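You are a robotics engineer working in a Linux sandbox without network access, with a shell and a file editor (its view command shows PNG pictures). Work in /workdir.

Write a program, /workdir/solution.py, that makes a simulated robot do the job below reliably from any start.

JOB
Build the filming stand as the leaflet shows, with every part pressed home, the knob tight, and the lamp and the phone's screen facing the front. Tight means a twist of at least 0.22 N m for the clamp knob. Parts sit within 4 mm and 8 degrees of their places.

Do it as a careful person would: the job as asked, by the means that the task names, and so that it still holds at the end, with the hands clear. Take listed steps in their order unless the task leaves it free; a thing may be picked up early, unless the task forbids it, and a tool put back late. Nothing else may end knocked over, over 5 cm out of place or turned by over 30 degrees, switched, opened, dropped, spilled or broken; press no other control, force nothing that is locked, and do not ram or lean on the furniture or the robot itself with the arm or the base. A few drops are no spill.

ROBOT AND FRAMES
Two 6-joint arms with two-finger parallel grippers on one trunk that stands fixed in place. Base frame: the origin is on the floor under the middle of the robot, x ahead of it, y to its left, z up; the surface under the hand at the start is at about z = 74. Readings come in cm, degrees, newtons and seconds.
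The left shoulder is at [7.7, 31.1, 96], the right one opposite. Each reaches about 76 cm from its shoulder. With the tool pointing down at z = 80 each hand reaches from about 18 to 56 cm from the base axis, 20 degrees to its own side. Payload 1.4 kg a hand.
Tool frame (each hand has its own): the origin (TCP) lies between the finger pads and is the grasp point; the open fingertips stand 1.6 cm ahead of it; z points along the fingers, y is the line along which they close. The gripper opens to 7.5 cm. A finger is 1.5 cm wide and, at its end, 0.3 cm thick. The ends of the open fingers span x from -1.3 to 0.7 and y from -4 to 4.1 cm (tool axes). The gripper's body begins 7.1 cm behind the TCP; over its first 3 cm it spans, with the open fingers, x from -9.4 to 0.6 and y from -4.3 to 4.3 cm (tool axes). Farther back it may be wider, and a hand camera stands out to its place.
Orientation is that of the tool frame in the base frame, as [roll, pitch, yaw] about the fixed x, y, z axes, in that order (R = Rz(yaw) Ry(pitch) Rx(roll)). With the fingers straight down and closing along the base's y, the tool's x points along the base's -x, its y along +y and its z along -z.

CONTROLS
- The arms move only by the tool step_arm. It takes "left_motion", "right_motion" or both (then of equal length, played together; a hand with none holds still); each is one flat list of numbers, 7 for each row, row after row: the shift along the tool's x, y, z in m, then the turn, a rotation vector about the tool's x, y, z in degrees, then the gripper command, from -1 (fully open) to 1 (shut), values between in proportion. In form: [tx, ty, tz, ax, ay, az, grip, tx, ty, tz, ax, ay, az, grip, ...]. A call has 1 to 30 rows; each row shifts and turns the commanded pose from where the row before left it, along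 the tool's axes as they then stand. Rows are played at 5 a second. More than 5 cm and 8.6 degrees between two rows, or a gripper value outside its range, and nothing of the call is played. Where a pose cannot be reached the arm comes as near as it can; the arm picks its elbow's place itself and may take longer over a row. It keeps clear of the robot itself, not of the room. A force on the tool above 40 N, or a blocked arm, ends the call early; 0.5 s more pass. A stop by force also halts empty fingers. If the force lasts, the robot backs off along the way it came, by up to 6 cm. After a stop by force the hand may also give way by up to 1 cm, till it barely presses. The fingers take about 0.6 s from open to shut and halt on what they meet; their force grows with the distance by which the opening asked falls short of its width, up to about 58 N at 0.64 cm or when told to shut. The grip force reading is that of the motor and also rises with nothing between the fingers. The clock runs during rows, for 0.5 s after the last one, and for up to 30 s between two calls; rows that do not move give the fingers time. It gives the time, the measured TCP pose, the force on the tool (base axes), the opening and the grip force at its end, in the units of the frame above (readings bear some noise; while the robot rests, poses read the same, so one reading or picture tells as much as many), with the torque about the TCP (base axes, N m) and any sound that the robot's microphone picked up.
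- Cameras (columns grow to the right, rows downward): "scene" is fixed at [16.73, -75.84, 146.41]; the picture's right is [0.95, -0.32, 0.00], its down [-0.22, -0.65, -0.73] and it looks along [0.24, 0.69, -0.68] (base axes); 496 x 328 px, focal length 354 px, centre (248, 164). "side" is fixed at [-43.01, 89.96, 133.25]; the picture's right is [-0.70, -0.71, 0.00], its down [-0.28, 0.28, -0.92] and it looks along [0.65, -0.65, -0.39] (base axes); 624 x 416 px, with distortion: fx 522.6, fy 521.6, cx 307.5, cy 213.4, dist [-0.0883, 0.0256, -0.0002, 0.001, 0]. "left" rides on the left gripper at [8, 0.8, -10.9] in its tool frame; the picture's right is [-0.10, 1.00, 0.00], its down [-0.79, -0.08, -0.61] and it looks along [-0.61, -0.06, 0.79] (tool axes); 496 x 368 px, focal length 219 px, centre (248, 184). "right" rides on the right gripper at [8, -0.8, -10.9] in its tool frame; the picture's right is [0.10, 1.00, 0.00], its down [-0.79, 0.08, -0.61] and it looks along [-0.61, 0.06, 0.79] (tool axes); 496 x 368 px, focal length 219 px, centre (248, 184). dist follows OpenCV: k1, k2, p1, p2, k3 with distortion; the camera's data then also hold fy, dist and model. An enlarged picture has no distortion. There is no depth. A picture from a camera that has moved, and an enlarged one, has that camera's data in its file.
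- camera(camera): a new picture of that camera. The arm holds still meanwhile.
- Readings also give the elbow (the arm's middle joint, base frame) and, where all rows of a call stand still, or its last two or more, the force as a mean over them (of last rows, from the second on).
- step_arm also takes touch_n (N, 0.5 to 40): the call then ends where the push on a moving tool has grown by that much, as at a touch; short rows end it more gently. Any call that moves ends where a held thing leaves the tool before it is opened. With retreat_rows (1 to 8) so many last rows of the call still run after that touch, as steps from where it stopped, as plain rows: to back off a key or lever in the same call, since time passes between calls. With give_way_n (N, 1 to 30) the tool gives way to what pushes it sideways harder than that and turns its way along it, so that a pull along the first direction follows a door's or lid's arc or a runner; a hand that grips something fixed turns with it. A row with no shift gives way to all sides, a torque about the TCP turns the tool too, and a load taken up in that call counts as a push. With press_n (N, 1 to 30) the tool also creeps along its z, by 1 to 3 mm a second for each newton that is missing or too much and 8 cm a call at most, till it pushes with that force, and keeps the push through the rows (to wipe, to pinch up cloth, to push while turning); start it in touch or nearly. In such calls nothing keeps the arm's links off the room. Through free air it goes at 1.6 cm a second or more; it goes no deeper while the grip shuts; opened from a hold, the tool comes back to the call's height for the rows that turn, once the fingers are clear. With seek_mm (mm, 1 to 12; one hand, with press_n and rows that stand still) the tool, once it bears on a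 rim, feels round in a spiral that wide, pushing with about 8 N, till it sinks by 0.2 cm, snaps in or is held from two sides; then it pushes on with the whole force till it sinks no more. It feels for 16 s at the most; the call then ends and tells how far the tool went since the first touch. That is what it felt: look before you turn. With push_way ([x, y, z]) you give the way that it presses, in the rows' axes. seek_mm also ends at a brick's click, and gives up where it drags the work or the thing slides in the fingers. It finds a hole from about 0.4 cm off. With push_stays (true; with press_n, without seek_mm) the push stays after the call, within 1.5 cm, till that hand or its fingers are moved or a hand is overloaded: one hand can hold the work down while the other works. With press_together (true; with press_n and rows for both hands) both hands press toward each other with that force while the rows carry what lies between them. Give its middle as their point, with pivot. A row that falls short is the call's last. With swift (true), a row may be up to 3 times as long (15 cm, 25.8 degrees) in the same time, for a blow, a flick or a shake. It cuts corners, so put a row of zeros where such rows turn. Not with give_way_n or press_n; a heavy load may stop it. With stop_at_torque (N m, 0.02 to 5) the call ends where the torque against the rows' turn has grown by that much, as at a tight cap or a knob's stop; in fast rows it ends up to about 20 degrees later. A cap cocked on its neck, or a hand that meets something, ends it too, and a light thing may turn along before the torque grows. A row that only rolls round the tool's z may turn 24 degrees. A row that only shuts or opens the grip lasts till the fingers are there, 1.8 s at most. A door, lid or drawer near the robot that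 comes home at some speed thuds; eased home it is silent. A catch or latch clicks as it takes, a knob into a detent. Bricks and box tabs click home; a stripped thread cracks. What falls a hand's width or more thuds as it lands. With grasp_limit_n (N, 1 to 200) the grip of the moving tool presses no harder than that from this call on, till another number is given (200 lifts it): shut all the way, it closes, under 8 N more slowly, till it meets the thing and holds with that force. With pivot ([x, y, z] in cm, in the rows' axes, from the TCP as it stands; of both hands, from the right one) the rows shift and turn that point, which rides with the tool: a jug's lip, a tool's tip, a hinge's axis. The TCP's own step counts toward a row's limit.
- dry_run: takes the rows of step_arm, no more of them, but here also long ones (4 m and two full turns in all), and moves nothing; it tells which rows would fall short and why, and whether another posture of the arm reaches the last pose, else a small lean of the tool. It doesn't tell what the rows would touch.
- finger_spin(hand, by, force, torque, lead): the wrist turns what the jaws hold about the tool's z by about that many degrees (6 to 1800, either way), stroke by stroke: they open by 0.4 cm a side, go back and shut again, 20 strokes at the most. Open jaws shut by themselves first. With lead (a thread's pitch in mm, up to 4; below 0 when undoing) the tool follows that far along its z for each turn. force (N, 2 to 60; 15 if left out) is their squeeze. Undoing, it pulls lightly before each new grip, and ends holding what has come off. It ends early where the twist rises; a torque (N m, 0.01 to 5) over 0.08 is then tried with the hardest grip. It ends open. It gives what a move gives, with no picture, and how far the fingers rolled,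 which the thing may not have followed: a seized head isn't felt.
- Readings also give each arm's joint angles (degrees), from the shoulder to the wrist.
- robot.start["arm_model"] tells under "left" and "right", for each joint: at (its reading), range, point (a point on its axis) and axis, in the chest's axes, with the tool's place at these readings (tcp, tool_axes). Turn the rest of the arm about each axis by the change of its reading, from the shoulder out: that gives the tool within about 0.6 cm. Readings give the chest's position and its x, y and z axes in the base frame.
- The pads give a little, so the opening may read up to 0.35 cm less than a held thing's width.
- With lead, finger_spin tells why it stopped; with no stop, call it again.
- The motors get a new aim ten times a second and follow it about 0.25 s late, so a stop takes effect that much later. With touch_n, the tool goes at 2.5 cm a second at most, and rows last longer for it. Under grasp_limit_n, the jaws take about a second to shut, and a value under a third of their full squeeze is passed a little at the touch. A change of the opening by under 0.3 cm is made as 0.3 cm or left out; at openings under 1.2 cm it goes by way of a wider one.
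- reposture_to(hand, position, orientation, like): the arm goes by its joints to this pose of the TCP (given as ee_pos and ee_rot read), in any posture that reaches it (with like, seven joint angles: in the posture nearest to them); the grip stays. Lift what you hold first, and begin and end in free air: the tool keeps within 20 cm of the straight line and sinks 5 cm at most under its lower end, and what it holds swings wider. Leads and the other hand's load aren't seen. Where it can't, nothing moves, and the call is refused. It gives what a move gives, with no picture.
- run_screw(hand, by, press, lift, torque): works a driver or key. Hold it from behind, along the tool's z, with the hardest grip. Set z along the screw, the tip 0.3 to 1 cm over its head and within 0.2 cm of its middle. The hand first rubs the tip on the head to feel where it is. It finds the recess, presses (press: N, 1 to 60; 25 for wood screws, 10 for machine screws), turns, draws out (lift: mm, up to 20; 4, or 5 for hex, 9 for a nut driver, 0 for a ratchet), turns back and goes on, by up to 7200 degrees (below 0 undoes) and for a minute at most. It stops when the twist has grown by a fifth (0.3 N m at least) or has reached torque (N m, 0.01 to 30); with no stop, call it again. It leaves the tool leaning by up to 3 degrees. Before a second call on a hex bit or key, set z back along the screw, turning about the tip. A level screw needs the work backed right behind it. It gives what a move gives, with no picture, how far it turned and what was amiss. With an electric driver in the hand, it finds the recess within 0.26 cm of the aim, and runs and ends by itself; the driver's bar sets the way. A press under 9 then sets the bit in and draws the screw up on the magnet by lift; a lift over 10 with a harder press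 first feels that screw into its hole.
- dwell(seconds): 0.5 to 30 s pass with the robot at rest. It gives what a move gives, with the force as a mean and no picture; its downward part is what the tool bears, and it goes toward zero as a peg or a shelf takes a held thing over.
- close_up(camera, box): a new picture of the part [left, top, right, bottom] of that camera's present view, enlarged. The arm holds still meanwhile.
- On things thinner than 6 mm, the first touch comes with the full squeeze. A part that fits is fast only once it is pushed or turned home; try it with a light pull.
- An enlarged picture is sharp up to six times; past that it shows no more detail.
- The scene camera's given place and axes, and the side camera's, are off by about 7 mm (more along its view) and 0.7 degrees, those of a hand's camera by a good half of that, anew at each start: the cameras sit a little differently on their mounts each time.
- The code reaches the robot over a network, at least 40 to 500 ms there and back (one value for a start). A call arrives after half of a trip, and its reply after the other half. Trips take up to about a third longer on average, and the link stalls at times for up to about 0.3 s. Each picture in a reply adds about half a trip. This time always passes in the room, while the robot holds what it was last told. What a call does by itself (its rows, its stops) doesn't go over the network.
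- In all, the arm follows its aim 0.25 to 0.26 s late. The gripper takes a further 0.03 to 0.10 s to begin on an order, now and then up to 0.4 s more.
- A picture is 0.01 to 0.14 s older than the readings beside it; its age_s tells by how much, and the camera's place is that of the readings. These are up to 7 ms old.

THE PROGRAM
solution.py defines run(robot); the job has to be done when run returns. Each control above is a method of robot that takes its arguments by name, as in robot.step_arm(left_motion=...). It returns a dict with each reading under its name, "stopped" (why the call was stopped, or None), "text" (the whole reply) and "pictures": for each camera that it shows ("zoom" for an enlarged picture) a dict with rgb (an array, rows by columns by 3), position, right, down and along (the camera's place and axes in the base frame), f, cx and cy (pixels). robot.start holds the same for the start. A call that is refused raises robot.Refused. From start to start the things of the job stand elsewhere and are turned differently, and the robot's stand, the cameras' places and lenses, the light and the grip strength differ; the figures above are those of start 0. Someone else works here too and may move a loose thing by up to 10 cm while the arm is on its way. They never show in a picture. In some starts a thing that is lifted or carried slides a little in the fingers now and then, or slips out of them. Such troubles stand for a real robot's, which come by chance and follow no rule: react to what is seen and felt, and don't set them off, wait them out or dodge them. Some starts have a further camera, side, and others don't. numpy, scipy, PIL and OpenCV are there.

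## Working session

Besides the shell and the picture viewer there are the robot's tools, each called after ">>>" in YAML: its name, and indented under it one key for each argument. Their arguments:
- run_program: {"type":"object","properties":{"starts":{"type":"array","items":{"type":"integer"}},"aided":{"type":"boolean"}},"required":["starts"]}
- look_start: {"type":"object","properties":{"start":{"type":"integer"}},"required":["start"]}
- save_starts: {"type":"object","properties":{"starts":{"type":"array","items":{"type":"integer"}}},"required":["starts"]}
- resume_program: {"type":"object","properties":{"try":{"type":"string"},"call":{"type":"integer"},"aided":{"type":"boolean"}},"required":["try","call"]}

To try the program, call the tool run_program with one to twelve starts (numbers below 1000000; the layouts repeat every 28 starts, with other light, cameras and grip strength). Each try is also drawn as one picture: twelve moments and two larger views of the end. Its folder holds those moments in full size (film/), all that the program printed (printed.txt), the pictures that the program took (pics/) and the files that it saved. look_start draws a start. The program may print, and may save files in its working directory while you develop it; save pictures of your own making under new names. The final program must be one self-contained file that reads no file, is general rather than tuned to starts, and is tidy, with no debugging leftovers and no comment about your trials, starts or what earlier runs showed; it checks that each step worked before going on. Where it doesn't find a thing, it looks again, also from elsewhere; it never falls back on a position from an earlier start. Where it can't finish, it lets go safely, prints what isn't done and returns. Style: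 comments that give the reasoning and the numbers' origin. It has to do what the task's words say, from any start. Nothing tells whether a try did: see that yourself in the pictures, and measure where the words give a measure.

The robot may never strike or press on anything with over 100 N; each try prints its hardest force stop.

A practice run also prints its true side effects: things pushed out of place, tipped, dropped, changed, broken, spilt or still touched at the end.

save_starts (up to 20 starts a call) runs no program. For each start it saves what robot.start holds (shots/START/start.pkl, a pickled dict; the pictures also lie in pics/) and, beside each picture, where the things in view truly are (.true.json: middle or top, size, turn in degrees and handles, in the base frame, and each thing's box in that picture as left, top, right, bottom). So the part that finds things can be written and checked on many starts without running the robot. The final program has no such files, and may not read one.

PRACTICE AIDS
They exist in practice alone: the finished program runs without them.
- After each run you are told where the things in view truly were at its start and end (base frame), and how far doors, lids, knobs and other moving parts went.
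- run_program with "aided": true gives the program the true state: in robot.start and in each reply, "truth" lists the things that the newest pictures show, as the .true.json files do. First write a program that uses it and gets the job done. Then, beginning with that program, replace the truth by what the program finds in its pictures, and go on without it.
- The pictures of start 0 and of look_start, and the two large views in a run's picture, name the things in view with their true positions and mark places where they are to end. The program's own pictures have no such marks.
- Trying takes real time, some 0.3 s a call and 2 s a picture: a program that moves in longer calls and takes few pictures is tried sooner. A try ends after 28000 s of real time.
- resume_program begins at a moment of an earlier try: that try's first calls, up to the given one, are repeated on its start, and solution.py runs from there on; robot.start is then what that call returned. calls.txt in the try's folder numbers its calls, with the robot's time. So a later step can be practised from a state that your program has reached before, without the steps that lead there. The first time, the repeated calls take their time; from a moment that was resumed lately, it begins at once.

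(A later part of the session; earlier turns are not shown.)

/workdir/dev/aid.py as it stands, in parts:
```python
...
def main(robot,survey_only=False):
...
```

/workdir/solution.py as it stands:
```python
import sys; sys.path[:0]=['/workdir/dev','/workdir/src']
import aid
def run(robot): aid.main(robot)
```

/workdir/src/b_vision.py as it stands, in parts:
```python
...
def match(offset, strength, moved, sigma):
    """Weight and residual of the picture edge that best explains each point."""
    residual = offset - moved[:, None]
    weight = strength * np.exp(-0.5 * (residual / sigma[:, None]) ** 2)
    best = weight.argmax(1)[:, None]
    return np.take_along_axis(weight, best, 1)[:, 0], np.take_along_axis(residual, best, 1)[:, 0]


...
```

```bash
cd /workdir; cat > dev/build.py <<'E'
"""build.py final|dev : write solution.py"""
import sys,glob,re
HEAD='''"""Build the filming stand of the leaflet with two soft arms and their cameras.

The things are found by fitting their shapes to the edges in the pictures. One Kalman filter holds
their poses together with the errors of the arms and the cameras. For each part a planner chooses
a grasp, a pass to the other hand or a stop on the table. The part is then tapped into its seat,
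pressed or screwed home, and looked at. Each step is tried again from whatever a mishap has left.
"""
'''
def final():
    out=[HEAD]
    for f in sorted(glob.glob('/workdir/src/[a-z]_*.py')):
        s=open(f).read()
        m=re.match(r'from [a-z]_\w+ import \*\n+',s)
        out.append(('\n\n'+s[m.end():] if m else s).rstrip('\n')+'\n')
    return ''.join(out)
DEV="import sys; sys.path[:0]=['/workdir/dev','/workdir/src']\nimport aid\ndef run(robot): aid.main(robot)\n"
if __name__=='__main__':
    open('/workdir/solution.py','w').write(final() if sys.argv[1]=='final' else DEV)
    open('/workdir/dev/final_copy.py','w').write(final())
E
./py dev/build.py dev; wc dev/final_copy.py; ./py -c "import final_copy" ; python3 -m pyflakes dev/final_copy.py 2>&1 | head
./l2 90 "STEP wind" | head -120
```

```text
  2893  19713 158544 dev/final_copy.py
python3.13: No module named pyflakes
runs/047_start90
[1104 t=1938 cpu=134] STEP windscreen 
 adopt windscreen .33 clear [36.5 -26.1 76.2] tilt 89 1 views
[1106 t=1944 cpu=136] GRASP windscreen right cost 4.7 slant 1 at [36.5 -26.1 76.2] grip [-.7 -. 1.3]
 width 2.5 want 3.1 off [.05 .05 -.08 -.27 -.11 .54]
 [1118 t=1959.7] step_arm {} stopped: stopped in row 1 (right hand): the held thing left the tool; the commanded pose is now the measured one {'stopped in row 1 (right hand)': 'the held thing left the
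 in hand [.14 .04 -.06 .13 .7 -.43]
 direct inf
[1124 t=1971 cpu=137] GRASP windscreen left cost 4.9 slant 45 at [40.4 -18.6 88.3] grip [-. .18 3.18]
 [1135 t=1989.8] step_arm {} stopped: stopped in row 1 (left hand): the held thing left the tool; the commanded pose is now the measured one {'stopped in row 1 (left hand)': 'the held thing left the t
 width 2.37 want 3.1 off [-.04 -.02 -.02 .3 .05 .18]
 REFUSED reposture_to it found no way there; nothing moved
 [1137 t=1991.5] step_arm {} stopped: None {'heard': 'thud'}
[1141 t=2000 cpu=138] SAYS Trying again: the windscreen does not sit in the hand as it should.
[1142 t=2002 cpu=138] STEP windscreen 
[1142 t=2002 cpu=140] PUT [35.39 -11.88 74.61]
 notfound windscreen .00
 notfound windscreen .09
[1155 t=2034 cpu=141] SEEK windscreen
 adopt windscreen .26 clear [40.8 -22. 76.1] tilt 90 2 views
 adopt windscreen .24 clear [40.8 -22. 76.2] tilt 90 1 views
 adopt windscreen .34 clear [40.8 -22. 76.2] tilt 89 2 views
[1163 t=2053 cpu=143] GRASP windscreen right cost 5.0 slant 16 at [40.8 -22. 76.2] grip [-.68 -. 1.12]
 [1168 t=2065.4] step_arm {} stopped: stopped in row 1 (right hand): the held thing left the tool; the commanded pose is now the measured one {'stopped in row 1 (right hand)': 'the held thing left the
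 width 2.62 want 3.1 off [.09 -.1 .01 .14 .07 .16]
 [1169 t=2066.3] reposture_to {'hand': 'right', 'position': [40.41742844518778, -20.98287052563986, 76.86161707253004], 'orientation': [-179.98417015040613, -14.319666265859015, -75.90253138667066]} s
 in hand [.27 -.08 .31 .09 -2.33 -.74]
 direct inf
[1175 t=2078 cpu=145] SAYS Trying again: the windscreen does not sit in the hand as it should.
[1176 t=2080 cpu=145] STEP windscreen afresh
[1176 t=2080 cpu=147] PUT [39.26 -15.78 76.24]
 adopt windscreen .21 clear [41. -22. 76.2] tilt 89 1 views
 adopt windscreen .30 clear [41. -22. 76.2] tilt 89 2 views
[1187 t=2104 cpu=149] GRASP windscreen right cost 4.9 slant 1 at [41. -22. 76.2] grip [-.7 -. 1.3]
 width 2.37 want 3.1 off [.04 .07 -.1 -. -.59 .24]
 in hand [.09 .05 -.15 -.21 .95 -.52]
 direct inf
[1199 t=2126 cpu=150] GRASP windscreen left cost 5.0 slant 44 at [40.3 -20.2 85.5] grip [-. .18 3.18]
 [1212 t=2147.6] step_arm {} stopped: stopped in row 1 (left hand): the held thing left the tool; the commanded pose is now the measured one {'stopped in row 1 (left hand)': 'the held thing left the t
 width 2.53 want 3.1 off [.04 .01 .05 -.23 -.13 -.27]
 REFUSED reposture_to it found no way there; nothing moved
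 [1214 t=2148.6] step_arm {} stopped: stopped in row 1 (left hand): the held thing left the tool; the commanded pose is now the measured one {'stopped in row 1 (left hand)': 'the held thing left the t
[1219 t=2158 cpu=151] SAYS Trying again: the windscreen does not sit in the hand as it should.
[1220 t=2160 cpu=151] STEP windscreen 
[1220 t=2160 cpu=153] PUT [35.25 -7.87 74.61]
 notfound windscreen .00
 notfound windscreen .00
[1234 t=2198 cpu=154] SEEK windscreen
 adopt windscreen .18 [34.9 -27.5 76.2] tilt 89 2 views
 adopt windscreen .23 clear [35.3 -27.3 76.3] tilt 89 1 views
 adopt windscreen .30 clear [35.3 -27.3 76.3] tilt 89 2 views
[1243 t=2221 cpu=156] GRASP windscreen right cost 13.7 slant 1 at [35.3 -27.3 76.3] grip [-.7 . 2.5]
 [1251 t=2232.9] step_arm {} stopped: stopped in row 1 (right hand): the held thing left the tool; the commanded pose is now the measured one {'stopped in row 1 (right hand)': 'the held thing left the
 width 2.56 want 3.1 off [.03 .06 -.03 -.21 -.63 .7]
 in hand [.1 .04 -.03 .37 1.38 .06]
 direct inf
[1255 t=2236 cpu=162] PUT [35.58 -23.75 76.24]
[1262 t=2252 cpu=163] GRASP windscreen right cost 4.8 slant 0 at [35.9 -25.6 76.2] grip [-.7 -. 1.3]
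 [1270 t=2268.5] step_arm {} stopped: stopped in row 1 (right hand): the held thing left the tool; the commanded pose is now the measured one {'stopped in row 1 (right hand)': 'the held thing left the
 width 2.37 want 3.1 off [-.02 -.09 -.05 .06 .16 -.51]
 in hand [. .04 -.04 -.18 2.1 -.5]
 direct inf
[1276 t=2281 cpu=164] GRASP windscreen left cost 5.2 slant 39 at [38.8 -14.9 89.5] grip [. . 3.2]
 [1287 t=2299.3] step_arm {} stopped: stopped in row 1 (left hand): the held thing left the tool; the commanded pose is now the measured one {'stopped in row 1 (left hand)': 'the held thing left the t
 width 2.3 want 3.1 off [. .01 .08 -.45 .3 -.11]
 REFUSED reposture_to it found no way there; nothing moved
 in hand [-.11 .04 -.07 -1. -4.42 -.33]
 direct .7
[1295 t=2317 cpu=165] FIT left cost .7 slant 2 short .0
 tap[1317] aim [-.01 -.02] hover [-.07 -.98] land [-.06 -.96] h .92 rot [-2.3 -.3 -.6]
 tap[1323] aim [-.01 -.02] hover [-.02 -.89] land [.01 -.84] h .88 rot [-2.1 -.4 -.1]
 tap[1329] aim [-.02 -.03] hover [.01 -.8] land [.05 -.77] h .86 rot [-1.9 -.4 -.1]
 tap[1335] aim [-.03 -.03] hover [.05 -.77] land [.06 -.73] h .85 rot [-1.8 -.7 -.5]
 tap[1341] aim [-.02 -.03] hover [.09 -.72] land [.11 -.7] h .86 rot [-1.7 -.5 -.6]
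 tap[1347] aim [-.02 -.03] hover [.13 -.67] land [.17 -.64] h .86 rot [-1.6 -1. -.3]
 tap[1353] aim [-.03 -.03] hover [.14 -.62] land [.2 -.59] h .86 rot [-1.4 -.5 .1]
 tap[1359] aim [-.04 -.03] hover [.17 -.59] land [.19 -.57] h .86 rot [-1.4 -.8 -.1]
 tap[1383] aim [.01 .] hover [.19 -1.21] land [.16 -1.11] h 1.19 rot [-2.1 -1.4 -.5]
 tap[1389] aim [.03 -.02] hover [.18 -1.] land [.22 -.76] h 1.10 rot [-1.5 -1. -.7]
 tap[1395] aim [.02 -.07] hover [.18 -.56] land [.23 -.31] h .92 rot [-.3 -1. -.2]
 tap[1401] aim [.01 -.09] hover [.14 -.05] land [.13 .22] h .48 rot [1. -.8 -.4]
 tap[1406] aim [-.03 -.11] hover [.03 .34] land [.06 .34] h .29 rot [.9 -.7 .]
 tap[1411] aim [-.04 -.04] hover [.07 .46] land [.06 .49] h .20 rot [.9 -.7 .3]
 tap[1416] aim [-.03 -.02] hover [-.01 .54] land [.03 .64] h .05 rot [1.2 -.5 .5]
 tap[1421] aim [-.04 -.03] hover [-.05 .27] land [-.03 .46] h .13 rot [.6 -.4 .2]
 tap[1432] aim [-.05 -.14] hover [-.05 -.1] land [.08 .] h -.12 rot [.2 -.4 .3]
 tap[1437] aim [-.12 .06] hover [-.13 .07] land [-. .01] h -.31 rot [.1 -.5 -.4]
 tap[1442] aim [.05 -.18] hover [.01 -.16] land [.1 .02] h -.32 rot [.2 -.4 -.3]
 tap[1446] aim [.04 .11] hover [.05 .14] land [.06 .27] h -.51 rot [.3 -.1 .2]
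 [1451 t=2494 cpu=170] sink off [-.09 .26 .36 .28 .34 .03] h .36
 [1458 t=2502 cpu=170] push snap False lever 3.2
[1468 t=2514 cpu=172] SAYS Trying again: the windscreen is not in its seat.
[1469 t=2516 cpu=172] STEP windscreen afresh
 notfound windscreen .00
 notfound windscreen .00
[1473 t=2524 cpu=173] SEEK windscreen
 adopt windscreen .21 clear [39.9 32.5 76.2] tilt 90 2 views
 adopt windscreen .32 clear [39.8 32.5 76.4] tilt 90 1 views
[1479 t=2538 cpu=174] GRASP windscreen left cost 13.9 slant 9 at [39.8 32.5 76.4] grip [-.67 .18 1.24]
 [1488 t=2550.2] step_arm {} stopped: stopped in row 1 (left hand): the held thing left the tool; the commanded pose is now the measured one {'stopped in row 1 (left hand)': 'the held thing left the t
 width 2.27 want 3.1 off [-.06 .06 -.01 .9 .18 -.14]
 in hand [-.02 .02 -.16 .11 -.96 -.43]
 direct inf
[1491 t=2553 cpu=179] PUT [38.4 -7.77 76.24]
[1499 t=2576 cpu=180] GRASP windscreen left cost 13.9 slant 0 at [39.9 -6.4 76.2] grip [-.68 .18 1.3]
 [1505 t=2584.2] step_arm {} stopped: stopped in row 1 (left hand): the held thing left the tool; the commanded pose is now the measured one {'stopped in row 1 (left hand)': 'the held thing left the t
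 width 2.62 want 3.1 off [.03 -.04 -.07 .15 -.21 .25]
 [1506 t=2585.0] reposture_to {'hand': 'left', 'position': [39.19872291328839, -6.646265665869039, 76.79794275752283], 'orientation': [-178.52268939957165, 2.4849549704231313, 26.69898479324865]} stop
 in hand [.66 .01 .65 -2.34 -3.21 .28]
 direct inf
[1508 t=2587 cpu=184] PUT [39.24 -10.57 76.24]
[1512 t=2602 cpu=185] SAYS Trying again: the windscreen does not sit in the hand as it should.
[1513 t=2604 cpu=185] STEP windscreen 
[1513 t=2604 cpu=188] PUT [37.87 36.45 76.25]
 notfound windscreen .00
 notfound windscreen .00
[1524 t=2632 cpu=191] SEEK windscreen
 notfound windscreen .00
 adopt windscreen .31 clear [39.8 -6.4 76.3] tilt 89 14 views
 adopt windscreen .27 clear [39.8 -6.4 76.2] tilt 90 1 views
```

```bash
cd /workdir; d=runs/047_start90; ls $d | head -20; sed -n '1112,1142p' $d/calls.txt | cut -c1-220; cat dev/harness.py
```

```text
calls.txt
cp1076.pkl
cp1104.pkl
cp1142.pkl
cp1176.pkl
cp1220.pkl
cp128.pkl
cp1469.pkl
cp1513.pkl
cp166.pkl
cp224.pkl
cp231.pkl
cp273.pkl
cp32.pkl
cp320.pkl
cp363.pkl
cp403.pkl
cp445.pkl
cp495.pkl
cp665.pkl
1112 1953.9 s step_arm
1113 1954.9 s step_arm
1114 1956.0 s step_arm
1115 1957.1 s step_arm
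1116 1958.2 s step_arm
1117 1959.0 s step_arm
1118 1959.7 s step_arm
1119 1960.5 s reposture_to
1120 1962.2 s step_arm
1121 1962.3 s close_up
1122 1969.8 s step_arm
1123 1971.0 s step_arm
1124 1971.2 s close_up
1125 1972.2 s reposture_to
1126 1978.9 s step_arm
1127 1980.7 s step_arm
1128 1980.9 s close_up
1129 1983.1 s step_arm
1130 1983.2 s close_up
1131 1984.7 s step_arm
1132 1985.7 s step_arm
1133 1987.2 s step_arm
1134 1988.2 s step_arm
1135 1989.8 s step_arm
1136 1991.5 s step_arm
1137 1995.0 s step_arm
1138 1999.7 s step_arm
1139 1999.8 s close_up
1140 2000.2 s close_up
1141 2001.7 s dwell
1142 2004.7 s reposture_to
from offline import *
import traceback
LOG=open('log.txt','w')
def log(*a): print(*a,file=LOG,flush=True)
DEG=np.array([1,1,1,57.3,57.3,57.3])
Link.n=property(lambda s:s.robot.n);Link.truth=property(lambda s:s.robot.truth);Link.last=property(lambda s:s.robot.last)
class Proxy:
    def __init__(s,r): s._r=r;s.start=r.start;s.Refused=r.Refused;s.n=0;s.last=r.start;s.truth=r.start.get('truth');s.verbose=False
    def __getattr__(s,name):
        f=getattr(s._r,name)
        def call(**k):
            s.n+=1
            try: r=f(**k)
            except s.Refused as e: log('  REFUSED',name,str(e)[:300]);raise
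            if r.get('truth'): s.truth=r['truth']
            if 't' in r: s.last=r
            known=('t','stopped','text','pictures','truth','chest position','chest axes')
            extra={a:b for a,b in r.items() if a not in known and not any(a.endswith(e) for e in('_ee_pos','_ee_rot','_ft_force','_ft_torque','_width','_gripper_force','_joint angles','_elbow','_mean force','stops so far',"z of",'of its own'))}
            if r.get('stopped') or extra or s.verbose: log(f'  [{s.n} t={r.get("t")}]',name,{a:b for a,b in k.items() if 'motion' not in a},'stopped:',r.get('stopped'),extra)
            return r
        return call
def from_truth(bench,n):
    T=fulltruth(n%28);things={}
    for t in T:
        k=NAMES[t['name']];C=candidates(t)
        th=bench.add(k,C[0],spread(.1,.1,.05,.5,.5,1));th.cands=C;th.truthname=t['name']
    return bench.things
def disambiguate(bench,th,view):
    if len(th.cands)==1: return
    view.camera=view.eye.T
    others=[(t.kind.shape,t.T) for t in bench.things if t is not th and t.kind is not WORK_BOARD]
    F=[fit([view],[(th.kind.shape,np.eye(4))],C,spread(.5,.5,.3,2,2,3),others) for C in th.cands]
    i=int(np.argmax([f.support for f in F]));log('  cands',th.name,[round(f.support,2) for f in F])
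    th.reset(bench.room,th.cands[i],spread(.3,.3,.1,1,1,2));bench.lay(th)
    if F[i].support>.4: th.cands=[th.cands[i]]
def truth_of(robot,th):
    c=[t for t in robot.truth or [] if NAMES.get(t['name']) is th.kind]
    if not c: return None
    t=min(c,key=lambda t:norm(t['centre']-th.middle))
    return f"true {t['centre']} yaw {t['yaw']} tilt {t['tilt']} est-true {th.middle-t['centre']}"
COUNT=[0]
def patch():
    obs=Bench.observe
    def observe(self,view,thing,*a,**k):
        T0=thing.T;f=obs(self,view,thing,*a,**k)
        if not hasattr(view,'img'): view.img=None;COUNT[0]+=1;view.no=COUNT[0]
        if not thing.checked and thing.parent is self.room and not thing.tumbled: return f
        view.camera=view.eye.T
        view.img=draw(view,[(thing.shape,thing.T if f.support>=.35 else f.T)],[(t.kind.shape,t.T) for t in self.things if t is not thing and t.kind is not WORK_BOARD],img=view.img)
        cv2.imwrite(f'o{view.no:03d}.jpg',view.img[...,::-1])
        log(f'  o{view.no} [{self.robot.n}] {thing.name} sup {f.support:.2f} n {f.count} d {between(T0,f.T)*DEG}',truth_of(self.robot,thing) or '')
        return f
    Bench.observe=observe
    st=Arm.settle
    def settle(self,T,point,allowed,*a,**k):
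        e0=lever(point-self.T[:3,3])@between(self.T,T);n=self.robot.n;r=st(self,T,point,allowed,*a,**k)
        log(f'  settle {self.robot.n-n} calls: {e0*DEG} -> {lever(point-self.T[:3,3])@between(self.T,T)*DEG}');return r
    Arm.settle=settle
import os,json,d_parts
KINDS={k.name:k for k in vars(d_parts).values() if isinstance(k,Kind)}
def save(obj,robot,tag=''):
    class Pk(pickle.Pickler):
        def persistent_id(s,o):
            if isinstance(o,Kind): return ('kind',o.name)
            if isinstance(o,Proxy): return ('robot',0)
    for o in (obj,getattr(obj,'scout',obj)):
        for a in ('survey','move_base'): getattr(o,'__dict__',{}).pop(a,None)
    with open(f'cp{robot.n}.pkl','wb') as f: Pk(f).dump((obj,robot.n,robot.truth,robot.last,COUNT[0]))
    log('CHECKPOINT',robot.n,tag)
def resumed(robot):
    """state saved by an earlier try, if this is a resumed one"""
    if robot.start.get('t',9)<.5: return None
    folder,n=open('/workdir/resume.txt').read().split();robot=Proxy(robot)
    class Un(pickle.Unpickler):
        def persistent_load(s,p): return KINDS[p[1]] if p[0]=='kind' else robot
    obj,robot.n,robot.truth,robot.last,COUNT[0]=Un(open(f'/workdir/runs/{folder}/cp{n}.pkl','rb')).load();patch()
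    for t in obj.bench.things: t.shape=t.kind.shape
    if not isinstance(obj.robot,Link):
        obj.robot=obj.bench.robot=Link(robot)
        for a in obj.bench.arms.values(): a.robot=obj.robot
    A=obj.bench.arms;A['left'].twin,A['right'].twin=A['right'],A['left']
    for a in A.values(): a.aim=None
    return robot,obj
```

```bash
cd /workdir; d=runs/047_start90; awk '/\[1104 /{f=1} f' $d/log.txt | head -48 | cut -c1-230; ls $d/pics | awk -F_ '$1>1119 && $1<1145' | head -30
```

```text
  [1104 t=1938 cpu=134] left high -0.01 true [32.5, 15.2, 93.8] yaw -90.0 tilt 0 est-true [ 0.32  0.07 -0.  ]
CHECKPOINT 1104 windscreen
[1104 t=1938 cpu=134] STEP windscreen 
  o235 [1106] windscreen sup 0.70 n 75 d [ 0.01 -0.06  0.13 -0.16 -0.07  0.14] true [36.1, -26.2, 76.1] yaw 5.0 tilt 89 est-true [0.36 0.05 0.06]
  adopt windscreen 0.33 clear [ 36.5 -26.1  76.2] tilt 89 1 views
[1106 t=1944 cpu=136] GRASP windscreen right cost 4.7 slant 1  at [ 36.5 -26.1  76.2] grip [-0.7 -0.   1.3]
  o236 [1108] windscreen sup 0.70 n 169 d [ 0.24 -0.02  0.09  0.07 -0.31 -0.07] true [36.1, -26.2, 76.1] yaw 5.0 tilt 89 est-true [0.45 0.03 0.14]
  settle 0 calls: [-0.   -0.12  0.14  0.04 -0.2  -0.08] -> [-0.   -0.12  0.14  0.04 -0.2  -0.08]
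  settle 6 calls: [ 0.03 -0.12  0.15  0.01 -0.09 -0.12] -> [-0.05 -0.04  0.09  0.27  0.11 -0.52]
  width 2.5 want 3.1 off [ 0.05  0.05 -0.08 -0.27 -0.11  0.54]
  [1118 t=1959.7] step_arm {} stopped: stopped in row 1 (right hand): the held thing left the tool; the commanded pose is now the measured one {'stopped in row 1 (right hand)': 'the held thing left the tool; the commanded pose is 
  o237 [1121] windscreen sup 0.67 n 207 d [-0.06 -0.09  0.01 -0.95  0.06  0.44] true [36.0, -26.2, 78.8] yaw -3.0 tilt 88 est-true [ 0.49 -0.06  0.17]
  in hand [ 0.14  0.04 -0.06  0.13  0.7  -0.43]
  direct inf
  o238 [1124] windscreen sup 0.70 n 204 d [-0.   -0.01  0.04  0.08 -0.12 -0.09] true [40.0, -18.5, 88.0] yaw -106.0 tilt 38 est-true [ 0.37 -0.09  0.25]
[1124 t=1971 cpu=137] GRASP windscreen left cost 4.9 slant 45  at [ 40.4 -18.6  88.3] grip [-0.    0.18  3.18]
  o239 [1128] windscreen sup 0.73 n 114 d [ 0.11  0.47 -0.11 -0.12  0.63  0.87] true [40.0, -18.5, 88.0] yaw -106.0 tilt 38 est-true [0.41 0.04 0.1 ]
  o240 [1130] windscreen sup 0.70 n 108 d [-0.03  0.08  0.13 -0.21  0.24  0.3 ] true [40.0, -18.5, 88.0] yaw -107.0 tilt 38 est-true [0.41 0.05 0.12]
  settle 1 calls: [ 0.19  0.04  0.25 -0.24 -0.    0.27] -> [-0.12  0.17  0.05  0.26  0.5  -0.41]
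  settle 1 calls: [ 0.23 -0.12  0.34 -0.53 -0.53 -0.16] -> [ 0.02  0.04 -0.02 -0.25 -0.02 -0.18]
  [1135 t=1989.8] step_arm {} stopped: stopped in row 1 (left hand): the held thing left the tool; the commanded pose is now the measured one {'stopped in row 1 (left hand)': 'the held thing left the tool; the commanded pose is no
  width 2.37 want 3.1 off [-0.04 -0.02 -0.02  0.3   0.05  0.18]
  REFUSED reposture_to it found no way there; nothing moved
  [1137 t=1991.5] step_arm {} stopped: None {'heard': 'thud'}
  o241 [1140] windscreen sup 0.17 n 193 d [-0.15  0.29  0.39  1.21  0.01  0.75] true [40.5, -22.0, 76.1] yaw -162.0 tilt 89 est-true [-0.09  3.56 12.02]
  o242 [1141] windscreen sup 0.21 n 67 d [-0.11  0.24  0.35  0.88  0.22  0.77] true [40.5, -22.0, 76.1] yaw -162.0 tilt 89 est-true [-0.09  3.56 12.02]
[1141 t=2000 cpu=138] SAYS Trying again: the windscreen does not sit in the hand as it should.
CHECKPOINT 1142 windscreen
[1142 t=2002 cpu=138] STEP windscreen 
[1142 t=2002 cpu=140] PUT [ 35.39 -11.88  74.61]
  settle 0 calls: [-0.1  -0.2   0.08 -0.4  -0.19 -0.16] -> [-0.1  -0.2   0.08 -0.4  -0.19 -0.16]
  o243 [1149] windscreen sup 0.04 n 174 d [ 0.21 -0.03  0.04 -0.05 -0.03 -0.01] true [40.5, -22.0, 76.1] yaw -162.0 tilt 89 est-true [-5.13 10.39  0.51]
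  o244 [1153] windscreen sup 0.04 n 74 d [-0.24  0.14 -0.01 -0.    0.06  0.54] true [40.5, -22.0, 76.1] yaw -162.0 tilt 89 est-true [-5.13 10.39  0.51]
  notfound windscreen 0.00
  o245 [1155] windscreen sup 0.04 n 87 d [-0.42 -0.2  -0.09 -0.09  0.2  -0.01] true [40.5, -22.0, 76.1] yaw -162.0 tilt 89 est-true [-5.13 10.39  0.51]
  notfound windscreen 0.09
[1155 t=2034 cpu=141] SEEK windscreen
  o246 [1159] windscreen sup 0.46 n 42 d [-0.11 -0.01 -0.24  0.29  0.03 -0.3 ] true [40.5, -22.0, 76.1] yaw -162.0 tilt 89 est-true [ 0.31  0.03 -0.02]
  adopt windscreen 0.26 clear [ 40.8 -22.   76.1] tilt 90 2 views
  o247 [1161] windscreen sup 0.57 n 60 d [-0.06  0.07  0.19 -0.22 -0.02  0.74] true [40.5, -22.0, 76.1] yaw -162.0 tilt 89 est-true [0.33 0.01 0.03]
  adopt windscreen 0.24 clear [ 40.8 -22.   76.2] tilt 90 1 views
  o248 [1163] windscreen sup 0.64 n 75 d [-0.14  0.02  0.1  -0.34  0.    0.37] true [40.5, -22.0, 76.1] yaw -162.0 tilt 89 est-true [0.29 0.01 0.17]
  o247 [1163] windscreen sup 0.57 n 60 d [ 0.02  0.01  0.03  0.1   0.04 -0.23] true [40.5, -22.0, 76.1] yaw -162.0 tilt 89 est-true [0.32 0.01 0.13]
  adopt windscreen 0.34 clear [ 40.8 -22.   76.2] tilt 89 2 views
[1163 t=2053 cpu=143] GRASP windscreen right cost 5.0 slant 16  at [ 40.8 -22.   76.2] grip [-0.68 -0.    1.12]
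  o249 [1165] windscreen sup 0.73 n 143 d [ 0.21  0.09  0.08  0.21 -0.47  0.12] true [40.5, -22.0, 76.1] yaw -162.0 tilt 89 est-true [0.35 0.01 0.13]
  settle 0 calls: [-0.05 -0.14 -0.07  0.17 -0.32 -0.59] -> [-0.05 -0.14 -0.07  0.17 -0.32 -0.59]
  settle 0 calls: [-0.06  0.13 -0.   -0.06 -0.07 -0.17] -> [-0.06  0.13 -0.   -0.06 -0.07 -0.17]
1139_zoom.json
1139_zoom.png
1140_zoom.json
1140_zoom.png
1141_zoom.json
1141_zoom.png
```

```bash
cd /workdir; ls dev; cat dev/x3.py; grep -l "soft\|WINDSCREEN" dev/*.py; ls runs | tail -40 | tr '\n' ' '
```

```text
__pycache__
aid.py
build.py
cp.py
crop.py
cstat.pkl
cstat.py
dbg.py
dimfit.py
e1.py
ed.py
exp.py
fd2.py
final_copy.py
fitdims.py
gt.py
harness.py
k0.py
layouts.pkl
load.py
m.py
mklay.py
mont.py
offline.py
parts0.py
s1.py
s2.py
s3.py
s4.py
sets.pkl
simjob.py
sites.py
sites2.py
sites3.py
sites4.py
t5.py
t6.py
t7.py
t8.py
t9.py
tl.py
trunk.py
tv.py
w1.py
w2.py
x1.py
x2.py
x3.py
x4.py
x5.py
# push experiment
from aid import *
def vpush(j,arm,most=32):
    R=j.robot
    def show(tag):
        r=arm.reply;j.bench.picture('scene',apply(j.base.T,[(-10,-10,0),(10,10,22)]))
        T={t['name']:t for t in R.truth}
        log('  PUSH',tag,'F',r[arm.side+'_ft_force'],'T',r[arm.side+'_ft_torque'],'z',r[arm.side+'_ee_pos'],r.get('heard') or '',*[f"{k[:7]} {T[k]['centre']} {T[k]['tilt']} {T[k]['yaw']}" for k in ('phone cradle','medium stand arm','square column') if k in T])
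    show('0')
    for force in (8,14,20,26,32,37):
        if arm.snapped or not arm.play([arm.rest(arm.q,-(force-step)*Z) for step in (3,0,0)]): break
        show(force)
    for share in (.5,.2):
        arm.play([arm.rest(arm.q,-share*(force-6)*Z)]);show(share)
    arm.play([arm.rest(arm.q)]);show('free')
def go(robot):
    Job.push=vpush;f=Job.fit_part
    def fp(j,k,*a):
        if k is not CRADLE: raise SystemExit
        return f(j,k,*a)
    Job.fit_part=fp;main(robot)
dev/build.py
dev/final_copy.py
dev/mklay.py
dev/offline.py
dev/sites.py
dev/sites4.py
dev/t8.py
dev/w2.py
dev/x5.py
034_start18 035_start18 036_start18 037_start18 038_start18 039_start18 040_start18 041_start41 041_start42 041_start43 041_start45 041_start47 041_start49 041_start50 041_start52 041_start54 041_start56 041_start59 041_start62 042_start68 042_start70 042_start74 043_start100 043_start101 043_start102 043_start103 043_start104 043_start68 044_start68 044_start75 044_start76 044_start77 045_start68 046_start68 047_start84 047_start87 047_start89 047_start90 047_start91 047_start92 
```

```bash
cd /workdir; ./l2 87 "STEP wind" | grep -v "adopt\|notfound" | cut -c1-150 | head -100
```

```text
runs/047_start87
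[1044 t=1938 cpu=134] STEP windscreen 
[1046 t=1945 cpu=135] GRASP windscreen right cost 4.7 slant 1 at [42.9 -17.8 76.2] grip [-.7 -. 1.3]
 width 2.41 want 3.1 off [-.02 .11 .05 1.03 -.17 .33]
 [1055 t=1957.8] step_arm {} stopped: stopped in row 1 (right hand): the held thing left the tool; the commanded pose is now the measured one {'stoppe
 in hand [.19 -.03 .13 1.91 1.97 -.22]
 direct inf
[1061 t=1971 cpu=136] GRASP windscreen left cost 5.2 slant 54 at [35.1 -22.7 90.8] grip [-. .18 3.18]
 width 2.59 want 3.1 off [.02 -.02 .14 -.84 -.44 -.01]
 [1073 t=1993.8] step_arm {} stopped: stopped in row 1 (left hand): the held thing left the tool; the commanded pose is now the measured one {'stopped
 in hand [.18 .12 .21 -2.46 2.01 .97]
 direct .9
[1080 t=2010 cpu=137] FIT left cost .9 slant 18 short .0
 tap[1096] aim [-.01 .01] hover [-.38 .34] land [-.4 .38] h -.19 rot [.6 .9 .2]
 tap[1102] aim [-. -.01] hover [-.37 .33] land [-.41 .38] h -.17 rot [.6 .9 .2]
 tap[1108] aim [. -.01] hover [-.37 .33] land [-.39 .33] h -.19 rot [.4 .6 .1]
 tap[1114] aim [. -.] hover [-.39 .31] land [-.39 .33] h -.20 rot [.4 .5 .2]
 tap[1120] aim [-.01 -.] hover [-.37 .28] land [-.38 .31] h -.18 rot [.4 .6 .2]
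 tap[1126] aim [-. -.01] hover [-.39 .31] land [-.39 .33] h -.20 rot [.4 .7 .2]
 tap[1132] aim [-.01 -.] hover [-.34 .29] land [-.37 .34] h -.19 rot [.5 .7 .2]
 tap[1138] aim [-. -.01] hover [-.34 .3] land [-.38 .32] h -.20 rot [.4 .7 .2]
 tap[1160] aim [.01 -.04] hover [.01 .01] land [-.03 .09] h 1.55 rot [.3 -.9 .1]
 tap[1166] aim [.01 -.14] hover [-.07 -.04] land [-.13 -.01] h 1.52 rot [.6 -.6 -.3]
 tap[1172] aim [.12 -.07] hover [-.18 .08] land [-.27 .18] h 1.41 rot [1.1 -.1 -.2]
 tap[1178] aim [.14 -.08] hover [-.25 .2] land [-.27 .22] h 1.33 rot [1.2 . -.2]
 tap[1184] aim [.12 -.07] hover [-.22 .23] land [-.3 .24] h 1.36 rot [1.1 -. -.1]
 tap[1190] aim [.13 -.06] hover [-.22 .24] land [-.28 .22] h 1.32 rot [1. -.3 -.1]
 tap[1196] aim [.13 -.04] hover [-.22 .24] land [-.26 .24] h 1.33 rot [.9 -.1 -.]
 tap[1202] aim [.12 -.05] hover [-.21 .24] land [-.24 .25] h 1.31 rot [.9 -.1 -.1]
 tap[1227] aim [.03 .02] hover [-.32 .31] land [-.33 .3] h 1.44 rot [1.1 .2 -.4]
 tap[1233] aim [.03 .03] hover [-.32 .3] land [-.33 .32] h 1.42 rot [1.2 -. -.2]
 tap[1239] aim [.02 .02] hover [-.3 .31] land [-.32 .33] h 1.41 rot [1.2 -.1 -.2]
 tap[1245] aim [.02 .01] hover [-.3 .32] land [-.3 .32] h 1.42 rot [1.1 -.4 -.2]
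 tap[1251] aim [.02 .02] hover [-.32 .33] land [-.31 .31] h 1.43 rot [1.1 -.2 -.2]
 tap[1257] aim [.01 .03] hover [-.28 .26] land [-.3 .26] h 1.39 rot [1.2 .1 -.3]
 tap[1263] aim [.02 .02] hover [-.28 .29] land [-.31 .28] h 1.38 rot [1.2 -. -.3]
 tap[1269] aim [.03 .03] hover [-.31 .28] land [-.31 .29] h 1.39 rot [1.1 -.2 -.2]
[1269 t=2244 cpu=144] SAYS Trying again: the windscreen does not go in.
[1270 t=2245 cpu=144] STEP windscreen 
 direct .6
[1272 t=2252 cpu=144] FIT left cost .6 slant 5 short .0
 tap[1305] aim [.01 -.] hover [-.06 -.94] land [-.07 -.93] h .76 rot [-2.4 -.1 -.5]
 tap[1311] aim [.02 -.01] hover [-.09 -.96] land [-.08 -.94] h .76 rot [-2.2 -.5 -.5]
 tap[1317] aim [.01 -.01] hover [-.08 -.96] land [-.13 -.94] h .74 rot [-1.9 -.3 -.7]
 tap[1323] aim [.03 -.01] hover [-.07 -.96] land [-.1 -.98] h .71 rot [-1.6 -.4 -1.]
 tap[1329] aim [.03 .] hover [-.05 -1.] land [-.1 -.99] h .71 rot [-2. -.4 -.6]
 tap[1335] aim [.03 -.01] hover [-.06 -.95] land [-.07 -.92] h .74 rot [-1.8 -.4 -.4]
 tap[1341] aim [.02 -.01] hover [-.02 -.95] land [-.06 -.94] h .69 rot [-1.5 -.5 -.7]
 tap[1347] aim [.03 -.01] hover [-.05 -.97] land [-.06 -.95] h .71 rot [-2. -.2 -.7]
 tap[1372] aim [.02 .02] hover [-.07 -1.] land [-.11 -1.06] h .71 rot [-2. -. -1.3]
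 tap[1378] aim [.03 .04] hover [-.08 -1.01] land [-.08 -1.01] h .70 rot [-1.9 -.3 -.9]
 tap[1384] aim [.02 .03] hover [-.1 -.96] land [-.08 -.94] h .70 rot [-1.8 -.6 -.6]
 tap[1390] aim [.01 .02] hover [-.05 -.94] land [-.09 -1.03] h .67 rot [-1.8 -.2 -1.]
 tap[1396] aim [.03 .05] hover [-.08 -1.] land [-.07 -1.03] h .67 rot [-2. -.2 -.9]
 tap[1402] aim [.02 .04] hover [-.08 -.99] land [-.08 -.99] h .66 rot [-2.2 -.2 -.8]
 tap[1408] aim [.01 .03] hover [-.03 -.9] land [-.06 -.89] h .66 rot [-1.8 -.3 -.5]
 tap[1414] aim [.02 .03] hover [-.02 -.92] land [-.04 -.92] h .66 rot [-1.6 -.3 -.6]
 tap[1439] aim [-. .06] hover [-.07 -1.12] land [-.07 -1.12] h .69 rot [-2.4 -.1 -.9]
 tap[1445] aim [-.01 .06] hover [-.06 -1.02] land [-.05 -.98] h .65 rot [-1.9 -.1 -.8]
 tap[1451] aim [-.01 .05] hover [-.06 -1.01] land [-.06 -1.05] h .64 rot [-2. -.4 -.7]
 tap[1457] aim [-.01 .06] hover [-.11 -1.02] land [-.06 -1.05] h .68 rot [-2.4 -.4 -.9]
 tap[1463] aim [-.02 .07] hover [-.04 -.96] land [-.04 -.99] h .66 rot [-1.9 -.5 -.7]
 tap[1469] aim [-.01 .07] hover [-.07 -1.02] land [-.06 -1.04] h .67 rot [-2.4 -.4 -1.]
 tap[1475] aim [-.02 .07] hover [-.05 -1.] land [-. -.96] h .60 rot [-1.6 -.4 -.8]
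 tap[1480] aim [-.03 .05] hover [-.06 -1.03] land [-.04 -1.04] h .61 rot [-2.2 -.3 -.9]
[1480 t=2502 cpu=150] SAYS Trying again: the windscreen does not go in.
[1482 t=2505 cpu=150] STEP windscreen afresh
[1483 t=2506 cpu=152] PUT [37.37 35.18 74.58]
[1502 t=2542 cpu=155] GRASP windscreen left cost 1.1 slant 0 at [37.9 34.7 76.6] grip [. . 3.2]
 [1507 t=2555.7] step_arm {} stopped: stopped in row 1 (left hand): the held thing left the tool; the commanded pose is now the measured one {'stopped
 width 2.5 want 3.1 off [.03 -.01 .02 .1 -.08 .15]
 [1508 t=2556.7] reposture_to {'hand': 'left', 'position': [37.51149405045563, 34.8320250521642, 77.89808784888471], 'orientation': [-179.207178324219
 in hand [.05 .01 .03 -.16 .06 -.48]
 direct .7
[1512 t=2566 cpu=155] FIT left cost .7 slant 0 short .0
 tap[1527] aim [-. -.] hover [-.14 -.46] land [-.13 -.44] h -.66 rot [-.9 .6 -.4]
 [1528 t=2583.7] step_arm {} stopped: None {'heard': 'snap'}
 [1532 t=2589 cpu=157] sink off [-.15 -.44 .81 -1.01 .04 -.39] h .81
 [1539 t=2598 cpu=157] push snap True lever 4.5
 [1543 t=2601 cpu=157] left high -.01 true [41.2, 22.5, 86.1] yaw -9.0 tilt 0 est-true [.37 -.39 .04]
[1543 t=2601 cpu=157] STEP over
[1556 t=2631 cpu=161] WRONG [] {'shutt': np.float64(0.01), 'colum': np.float64(0.08), 'sleev': np.float64(-.0), 'short': np.float64(0.01), 'long ': np
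[1556 t=2631 cpu=161] SAYS The stand is built and checked.
```

```bash
cd /workdir; d=runs/047_start87; awk '/\[1044 /{f=1} f' $d/log.txt | grep "windscreen sup\|microphone sup\|FIT\|REFUS\|reposture\|SAYS" | sed 's/  */ /g; s/\[ /[/g; s/ \]/]/g; s/\([[ -]\)0\./\1./g' | cut -c1-170 | head -70
```

```text
 o225 [1046] windscreen sup .50 n 60 d [-.05 -.2 .01 -.12 .11 -.04] true [42.4, -17.4, 76.1] yaw -149.0 tilt 89 est-true [.56 -.21 .07]
 o226 [1048] windscreen sup .66 n 167 d [-.06 .19 .07 .19 -.07 .05] true [42.4, -17.4, 76.1] yaw -149.0 tilt 89 est-true [.45 -.28 .14]
 o227 [1058] windscreen sup .70 n 195 d [.11 -.07 .01 .26 -2.33 .23] true [42.1, -17.6, 78.7] yaw -146.0 tilt 88 est-true [.46 -.24 .17]
 o228 [1061] windscreen sup .67 n 201 d [-.02 -.01 .06 .03 .36 .14] true [34.6, -22.5, 90.6] yaw -68.0 tilt 51 est-true [.48 -.22 .2]
 o229 [1065] windscreen sup .79 n 107 d [-.16 .12 .09 .38 -.14 -.31] true [34.7, -22.6, 90.6] yaw -68.0 tilt 51 est-true [.38 -.13 .25]
 o230 [1067] windscreen sup .73 n 105 d [-.07 .05 .13 .07 -.13 -.14] true [34.7, -22.6, 90.6] yaw -68.0 tilt 51 est-true [.38 -.13 .28]
 o231 [1077] windscreen sup .71 n 212 d [.03 -.12 -.26 2.7 1.09 -1.45] true [34.7, -22.8, 90.7] yaw -69.0 tilt 49 est-true [.39 -.15 .17]
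 o232 [1080] windscreen sup .71 n 209 d [.08 -.06 -.09 .2 -.01 -.01] true [41.1, 22.0, 91.1] yaw -117.0 tilt 2 est-true [.39 .06 .06]
[1080 t=2010 cpu=137] FIT left cost .9 slant 18 short .0
 o233 [1081] microphone sup .61 n 71 d [.01 .05 .02 .09 .1 .1] true [41.1, 22.2, 83.9] yaw 4.0 tilt 0 est-true [.43 -.06 -.]
 o233 [1081] windscreen sup .73 n 65 d [.14 -.13 -.17 .07 .05 .1] true [41.1, 22.0, 91.1] yaw -117.0 tilt 2 est-true [.4 -.06 .11]
 o234 [1084] microphone sup .69 n 86 d [.02 -.03 .04 .2 .16 .04] true [41.1, 22.2, 83.9] yaw 4.0 tilt 0 est-true [.43 -.08 .01]
 o234 [1084] windscreen sup .70 n 102 d [.07 -.06 -.08 .03 -.09 .33] true [41.1, 22.4, 89.8] yaw -117.0 tilt 2 est-true [.45 -.09 .06]
 o235 [1088] microphone sup .00 n 0 d [. . . . . .] true [41.1, 22.2, 83.9] yaw 4.0 tilt 0 est-true [.43 -.08 .01]
 o235 [1088] windscreen sup .00 n 0 d [. . . . . .] true [41.0, 22.3, 89.4] yaw -118.0 tilt 2 est-true [.49 -.13 .06]
 o236 [1089] microphone sup .60 n 77 d [-.02 .06 .16 .08 -.06 -.23] true [41.1, 22.2, 83.9] yaw 4.0 tilt 0 est-true [.42 -.08 .02]
 o236 [1089] windscreen sup .44 n 28 d [.86 2.39 4.25 -.04 -.05 -.02] true [41.0, 22.3, 89.4] yaw -118.0 tilt 2 est-true [.53 -.16 .01]
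 o237 [1090] microphone sup .68 n 155 d [. .02 .05 -.03 .09 .08] true [41.1, 22.2, 83.9] yaw 4.0 tilt 0 est-true [.43 -.08 .02]
 o237 [1090] windscreen sup .47 n 126 d [-.97 1.01 1.32 -5.43 -4.97 1.07] true [41.0, 22.3, 89.4] yaw -118.0 tilt 2 est-true [-.16 .5 .67]
 o238 [1143] microphone sup .71 n 74 d [.04 -.01 .01 .11 .17 -.03] true [41.1, 22.2, 83.9] yaw 4.0 tilt 0 est-true [.43 -.08 .02]
 o238 [1143] windscreen sup .44 n 126 d [-.54 .61 1.46 -1.93 -.01 2.82] true [41.5, 21.8, 88.9] yaw -119.0 tilt 5 est-true [-.42 .89 1.87]
 o239 [1151] microphone sup .00 n 0 d [. . . . . .] true [41.1, 22.2, 83.9] yaw 4.0 tilt 0 est-true [.43 -.08 .02]
 o239 [1151] windscreen sup .00 n 0 d [. . . . . .] true [41.6, 21.5, 88.9] yaw -122.0 tilt 8 est-true [-.36 .91 1.77]
 o240 [1152] microphone sup .65 n 92 d [-.02 -.04 -.05 -.07 -.01 -.16] true [41.1, 22.2, 83.9] yaw 4.0 tilt 0 est-true [.44 -.09 .03]
 o240 [1152] windscreen sup .11 n 53 d [-.06 .14 .17 .02 .03 .15] true [41.6, 21.5, 88.9] yaw -122.0 tilt 8 est-true [-.35 .9 1.77]
 o241 [1153] microphone sup .69 n 160 d [.02 . .02 .1 .19 -.02] true [41.1, 22.2, 83.9] yaw 4.0 tilt 0 est-true [.44 -.09 .03]
 o241 [1153] windscreen sup .46 n 252 d [-.01 -.02 -.07 -10.16 -8.87 -2.45] true [41.6, 21.5, 88.9] yaw -122.0 tilt 8 est-true [-.71 1.19 1.75]
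 o242 [1210] microphone sup .60 n 46 d [.03 -. -.04 -.06 .12 .03] true [41.1, 22.3, 83.9] yaw 4.0 tilt 0 est-true [.44 -.19 .02]
 o242 [1210] windscreen sup .40 n 125 d [-.03 .03 .04 -.21 .52 -.37] true [41.6, 21.6, 88.4] yaw -121.0 tilt 23 est-true [-.39 .79 2.16]
 o243 [1218] microphone sup .00 n 0 d [. . . . . .] true [41.1, 22.3, 83.9] yaw 4.0 tilt 0 est-true [.44 -.19 .02]
 o243 [1218] windscreen sup .00 n 0 d [. . . . . .] true [41.6, 21.6, 88.4] yaw -121.0 tilt 23 est-true [-.4 .77 2.16]
 o244 [1219] microphone sup .56 n 92 d [-.02 -.01 -. -. -.09 -.11] true [41.1, 22.3, 83.9] yaw 4.0 tilt 0 est-true [.44 -.19 .03]
 o244 [1219] windscreen sup .11 n 64 d [-.21 -.86 -1.67 .12 .08 .57] true [41.6, 21.6, 88.4] yaw -121.0 tilt 23 est-true [-.4 .76 2.16]
 o245 [1220] microphone sup .66 n 92 d [.02 -.01 -.04 -.24 .11 -.09] true [41.1, 22.3, 83.9] yaw 4.0 tilt 0 est-true [.44 -.19 .02]
 o245 [1220] windscreen sup .40 n 252 d [-.01 . -.01 -.18 .28 -.2] true [41.6, 21.6, 88.4] yaw -121.0 tilt 23 est-true [-.43 .79 2.15]
[1269 t=2244 cpu=144] SAYS Trying again: the windscreen does not go in.
 o246 [1272] windscreen sup .42 n 252 d [.01 -.01 . -. -.34 .09] true [41.0, 23.6, 89.0] yaw 14.0 tilt 23 est-true [.41 -1.36 2.1]
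[1272 t=2252 cpu=144] FIT left cost .6 slant 5 short .0
 o247 [1273] microphone sup .51 n 36 d [. .01 .04 -.01 -. .04] true [41.1, 22.3, 83.9] yaw 4.0 tilt 0 est-true [.44 -.19 .03]
 o247 [1273] windscreen sup .45 n 59 d [-.05 .17 -.2 -.74 3.1 .25] true [41.0, 23.6, 89.0] yaw 14.0 tilt 23 est-true [.45 -1.22 1.91]
 o248 [1288] microphone sup .74 n 41 d [.03 -.02 .03 -.04 .13 -.01] true [41.1, 22.3, 83.9] yaw 4.0 tilt 0 est-true [.45 -.19 .02]
 o248 [1288] windscreen sup .40 n 126 d [.04 -.35 -.09 -12.91 -1.3 .55] true [41.1, 23.3, 88.5] yaw 13.0 tilt 25 est-true [.34 -1.12 1.79]
 o249 [1296] microphone sup .00 n 0 d [. . . . . .] true [41.1, 22.3, 83.9] yaw 4.0 tilt 0 est-true [.45 -.19 .02]
 o249 [1296] windscreen sup .00 n 0 d [. . . . . .] true [41.1, 22.7, 88.4] yaw 13.0 tilt 13 est-true [.43 -1.23 1.53]
 o250 [1297] microphone sup .00 n 0 d [. . . . . .] true [41.1, 22.3, 83.9] yaw 4.0 tilt 0 est-true [.45 -.18 .02]
 o250 [1297] windscreen sup .00 n 0 d [. . . . . .] true [41.1, 22.7, 88.4] yaw 13.0 tilt 13 est-true [.43 -1.23 1.53]
 o251 [1298] microphone sup .86 n 85 d [.02 .03 -.08 -.08 .05 .] true [41.1, 22.3, 83.9] yaw 4.0 tilt 0 est-true [.45 -.18 .02]
 o251 [1298] windscreen sup .41 n 126 d [. .01 -.02 -.23 .29 1.26] true [41.1, 22.7, 88.4] yaw 13.0 tilt 13 est-true [.39 -1.43 1.51]
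 o252 [1354] microphone sup .84 n 55 d [.03 .02 -.04 -.02 -.12 -.23] true [41.2, 22.3, 83.9] yaw 4.0 tilt 0 est-true [.35 -.18 .02]
 o252 [1354] windscreen sup .41 n 126 d [.01 .03 -.02 -.2 .14 .52] true [41.1, 22.7, 88.4] yaw 12.0 tilt 11 est-true [.34 -1.51 1.45]
 o253 [1363] microphone sup .00 n 0 d [. . . . . .] true [41.2, 22.3, 83.9] yaw 4.0 tilt 0 est-true [.35 -.18 .02]
 o253 [1363] windscreen sup .00 n 0 d [. . . . . .] true [41.2, 22.7, 88.3] yaw 11.0 tilt 11 est-true [.29 -1.5 1.47]
 o254 [1364] microphone sup .00 n 0 d [. . . . . .] true [41.2, 22.3, 83.9] yaw 4.0 tilt 0 est-true [.34 -.17 .02]
 o254 [1364] windscreen sup .00 n 0 d [. . . . . .] true [41.2, 22.7, 88.3] yaw 11.0 tilt 11 est-true [.29 -1.5 1.47]
 o255 [1365] microphone sup .84 n 105 d [.02 .01 -.03 -.02 -.13 -.3] true [41.2, 22.3, 83.9] yaw 4.0 tilt 0 est-true [.34 -.17 .02]
 o255 [1365] windscreen sup .40 n 126 d [.01 -.01 -. .05 .05 .03] true [41.2, 22.7, 88.3] yaw 11.0 tilt 11 est-true [.23 -1.53 1.47]
 o256 [1421] microphone sup .84 n 54 d [.04 .01 -.03 -.02 -.1 -.24] true [41.2, 22.4, 83.9] yaw 4.0 tilt 0 est-true [.34 -.27 .02]
 o256 [1421] windscreen sup .41 n 126 d [.01 .01 -.01 -.04 -.04 -.09] true [41.2, 22.7, 88.3] yaw 11.0 tilt 10 est-true [.21 -1.54 1.51]
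 o257 [1430] microphone sup .00 n 0 d [. . . . . .] true [41.2, 22.4, 83.9] yaw 4.0 tilt 0 est-true [.35 -.27 .02]
 o257 [1430] windscreen sup .00 n 0 d [. . . . . .] true [41.2, 22.7, 88.3] yaw 11.0 tilt 10 est-true [.3 -1.45 1.45]
 o258 [1431] microphone sup .00 n 0 d [. . . . . .] true [41.2, 22.4, 83.9] yaw 4.0 tilt 0 est-true [.34 -.26 .02]
 o258 [1431] windscreen sup .00 n 0 d [. . . . . .] true [41.2, 22.7, 88.3] yaw 11.0 tilt 10 est-true [.29 -1.44 1.45]
 o259 [1432] microphone sup .84 n 102 d [.02 .02 -.05 -.03 -.14 -.19] true [41.2, 22.4, 83.9] yaw 4.0 tilt 0 est-true [.34 -.26 .02]
 o259 [1432] windscreen sup .41 n 126 d [.01 .03 -.02 .01 .06 .12] true [41.2, 22.7, 88.3] yaw 11.0 tilt 10 est-true [.22 -1.52 1.44]
[1480 t=2502 cpu=150] SAYS Trying again: the windscreen does not go in.
 o260 [1486] windscreen sup .40 n 255 d [.13 -.09 .05 -1.16 -2.55 -.34] true [38.0, 34.6, 77.2] yaw -114.0 tilt 6 est-true [-.7 .65 1.49]
 o261 [1497] windscreen sup .64 n 180 d [.5 -.38 .12 .06 -.03 -.6] true [37.6, 34.8, 76.6] yaw -113.0 tilt 0 est-true [.22 -.05 -.01]
 o262 [1499] windscreen sup .57 n 87 d [.06 .01 .1 .13 .02 .26] true [37.6, 34.8, 76.6] yaw -113.0 tilt 0 est-true [.26 -.07 -.01]
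 o263 [1502] windscreen sup .65 n 94 d [.17 -.06 .09 -.7 -.45 -.34] true [37.6, 34.8, 76.6] yaw -113.0 tilt 0 est-true [.32 -.08 .05]
 o264 [1504] windscreen sup .65 n 177 d [.01 .03 .05 -.06 .04 .29] true [37.6, 34.8, 76.6] yaw -113.0 tilt 0 est-true [.3 -.07 .06]
```

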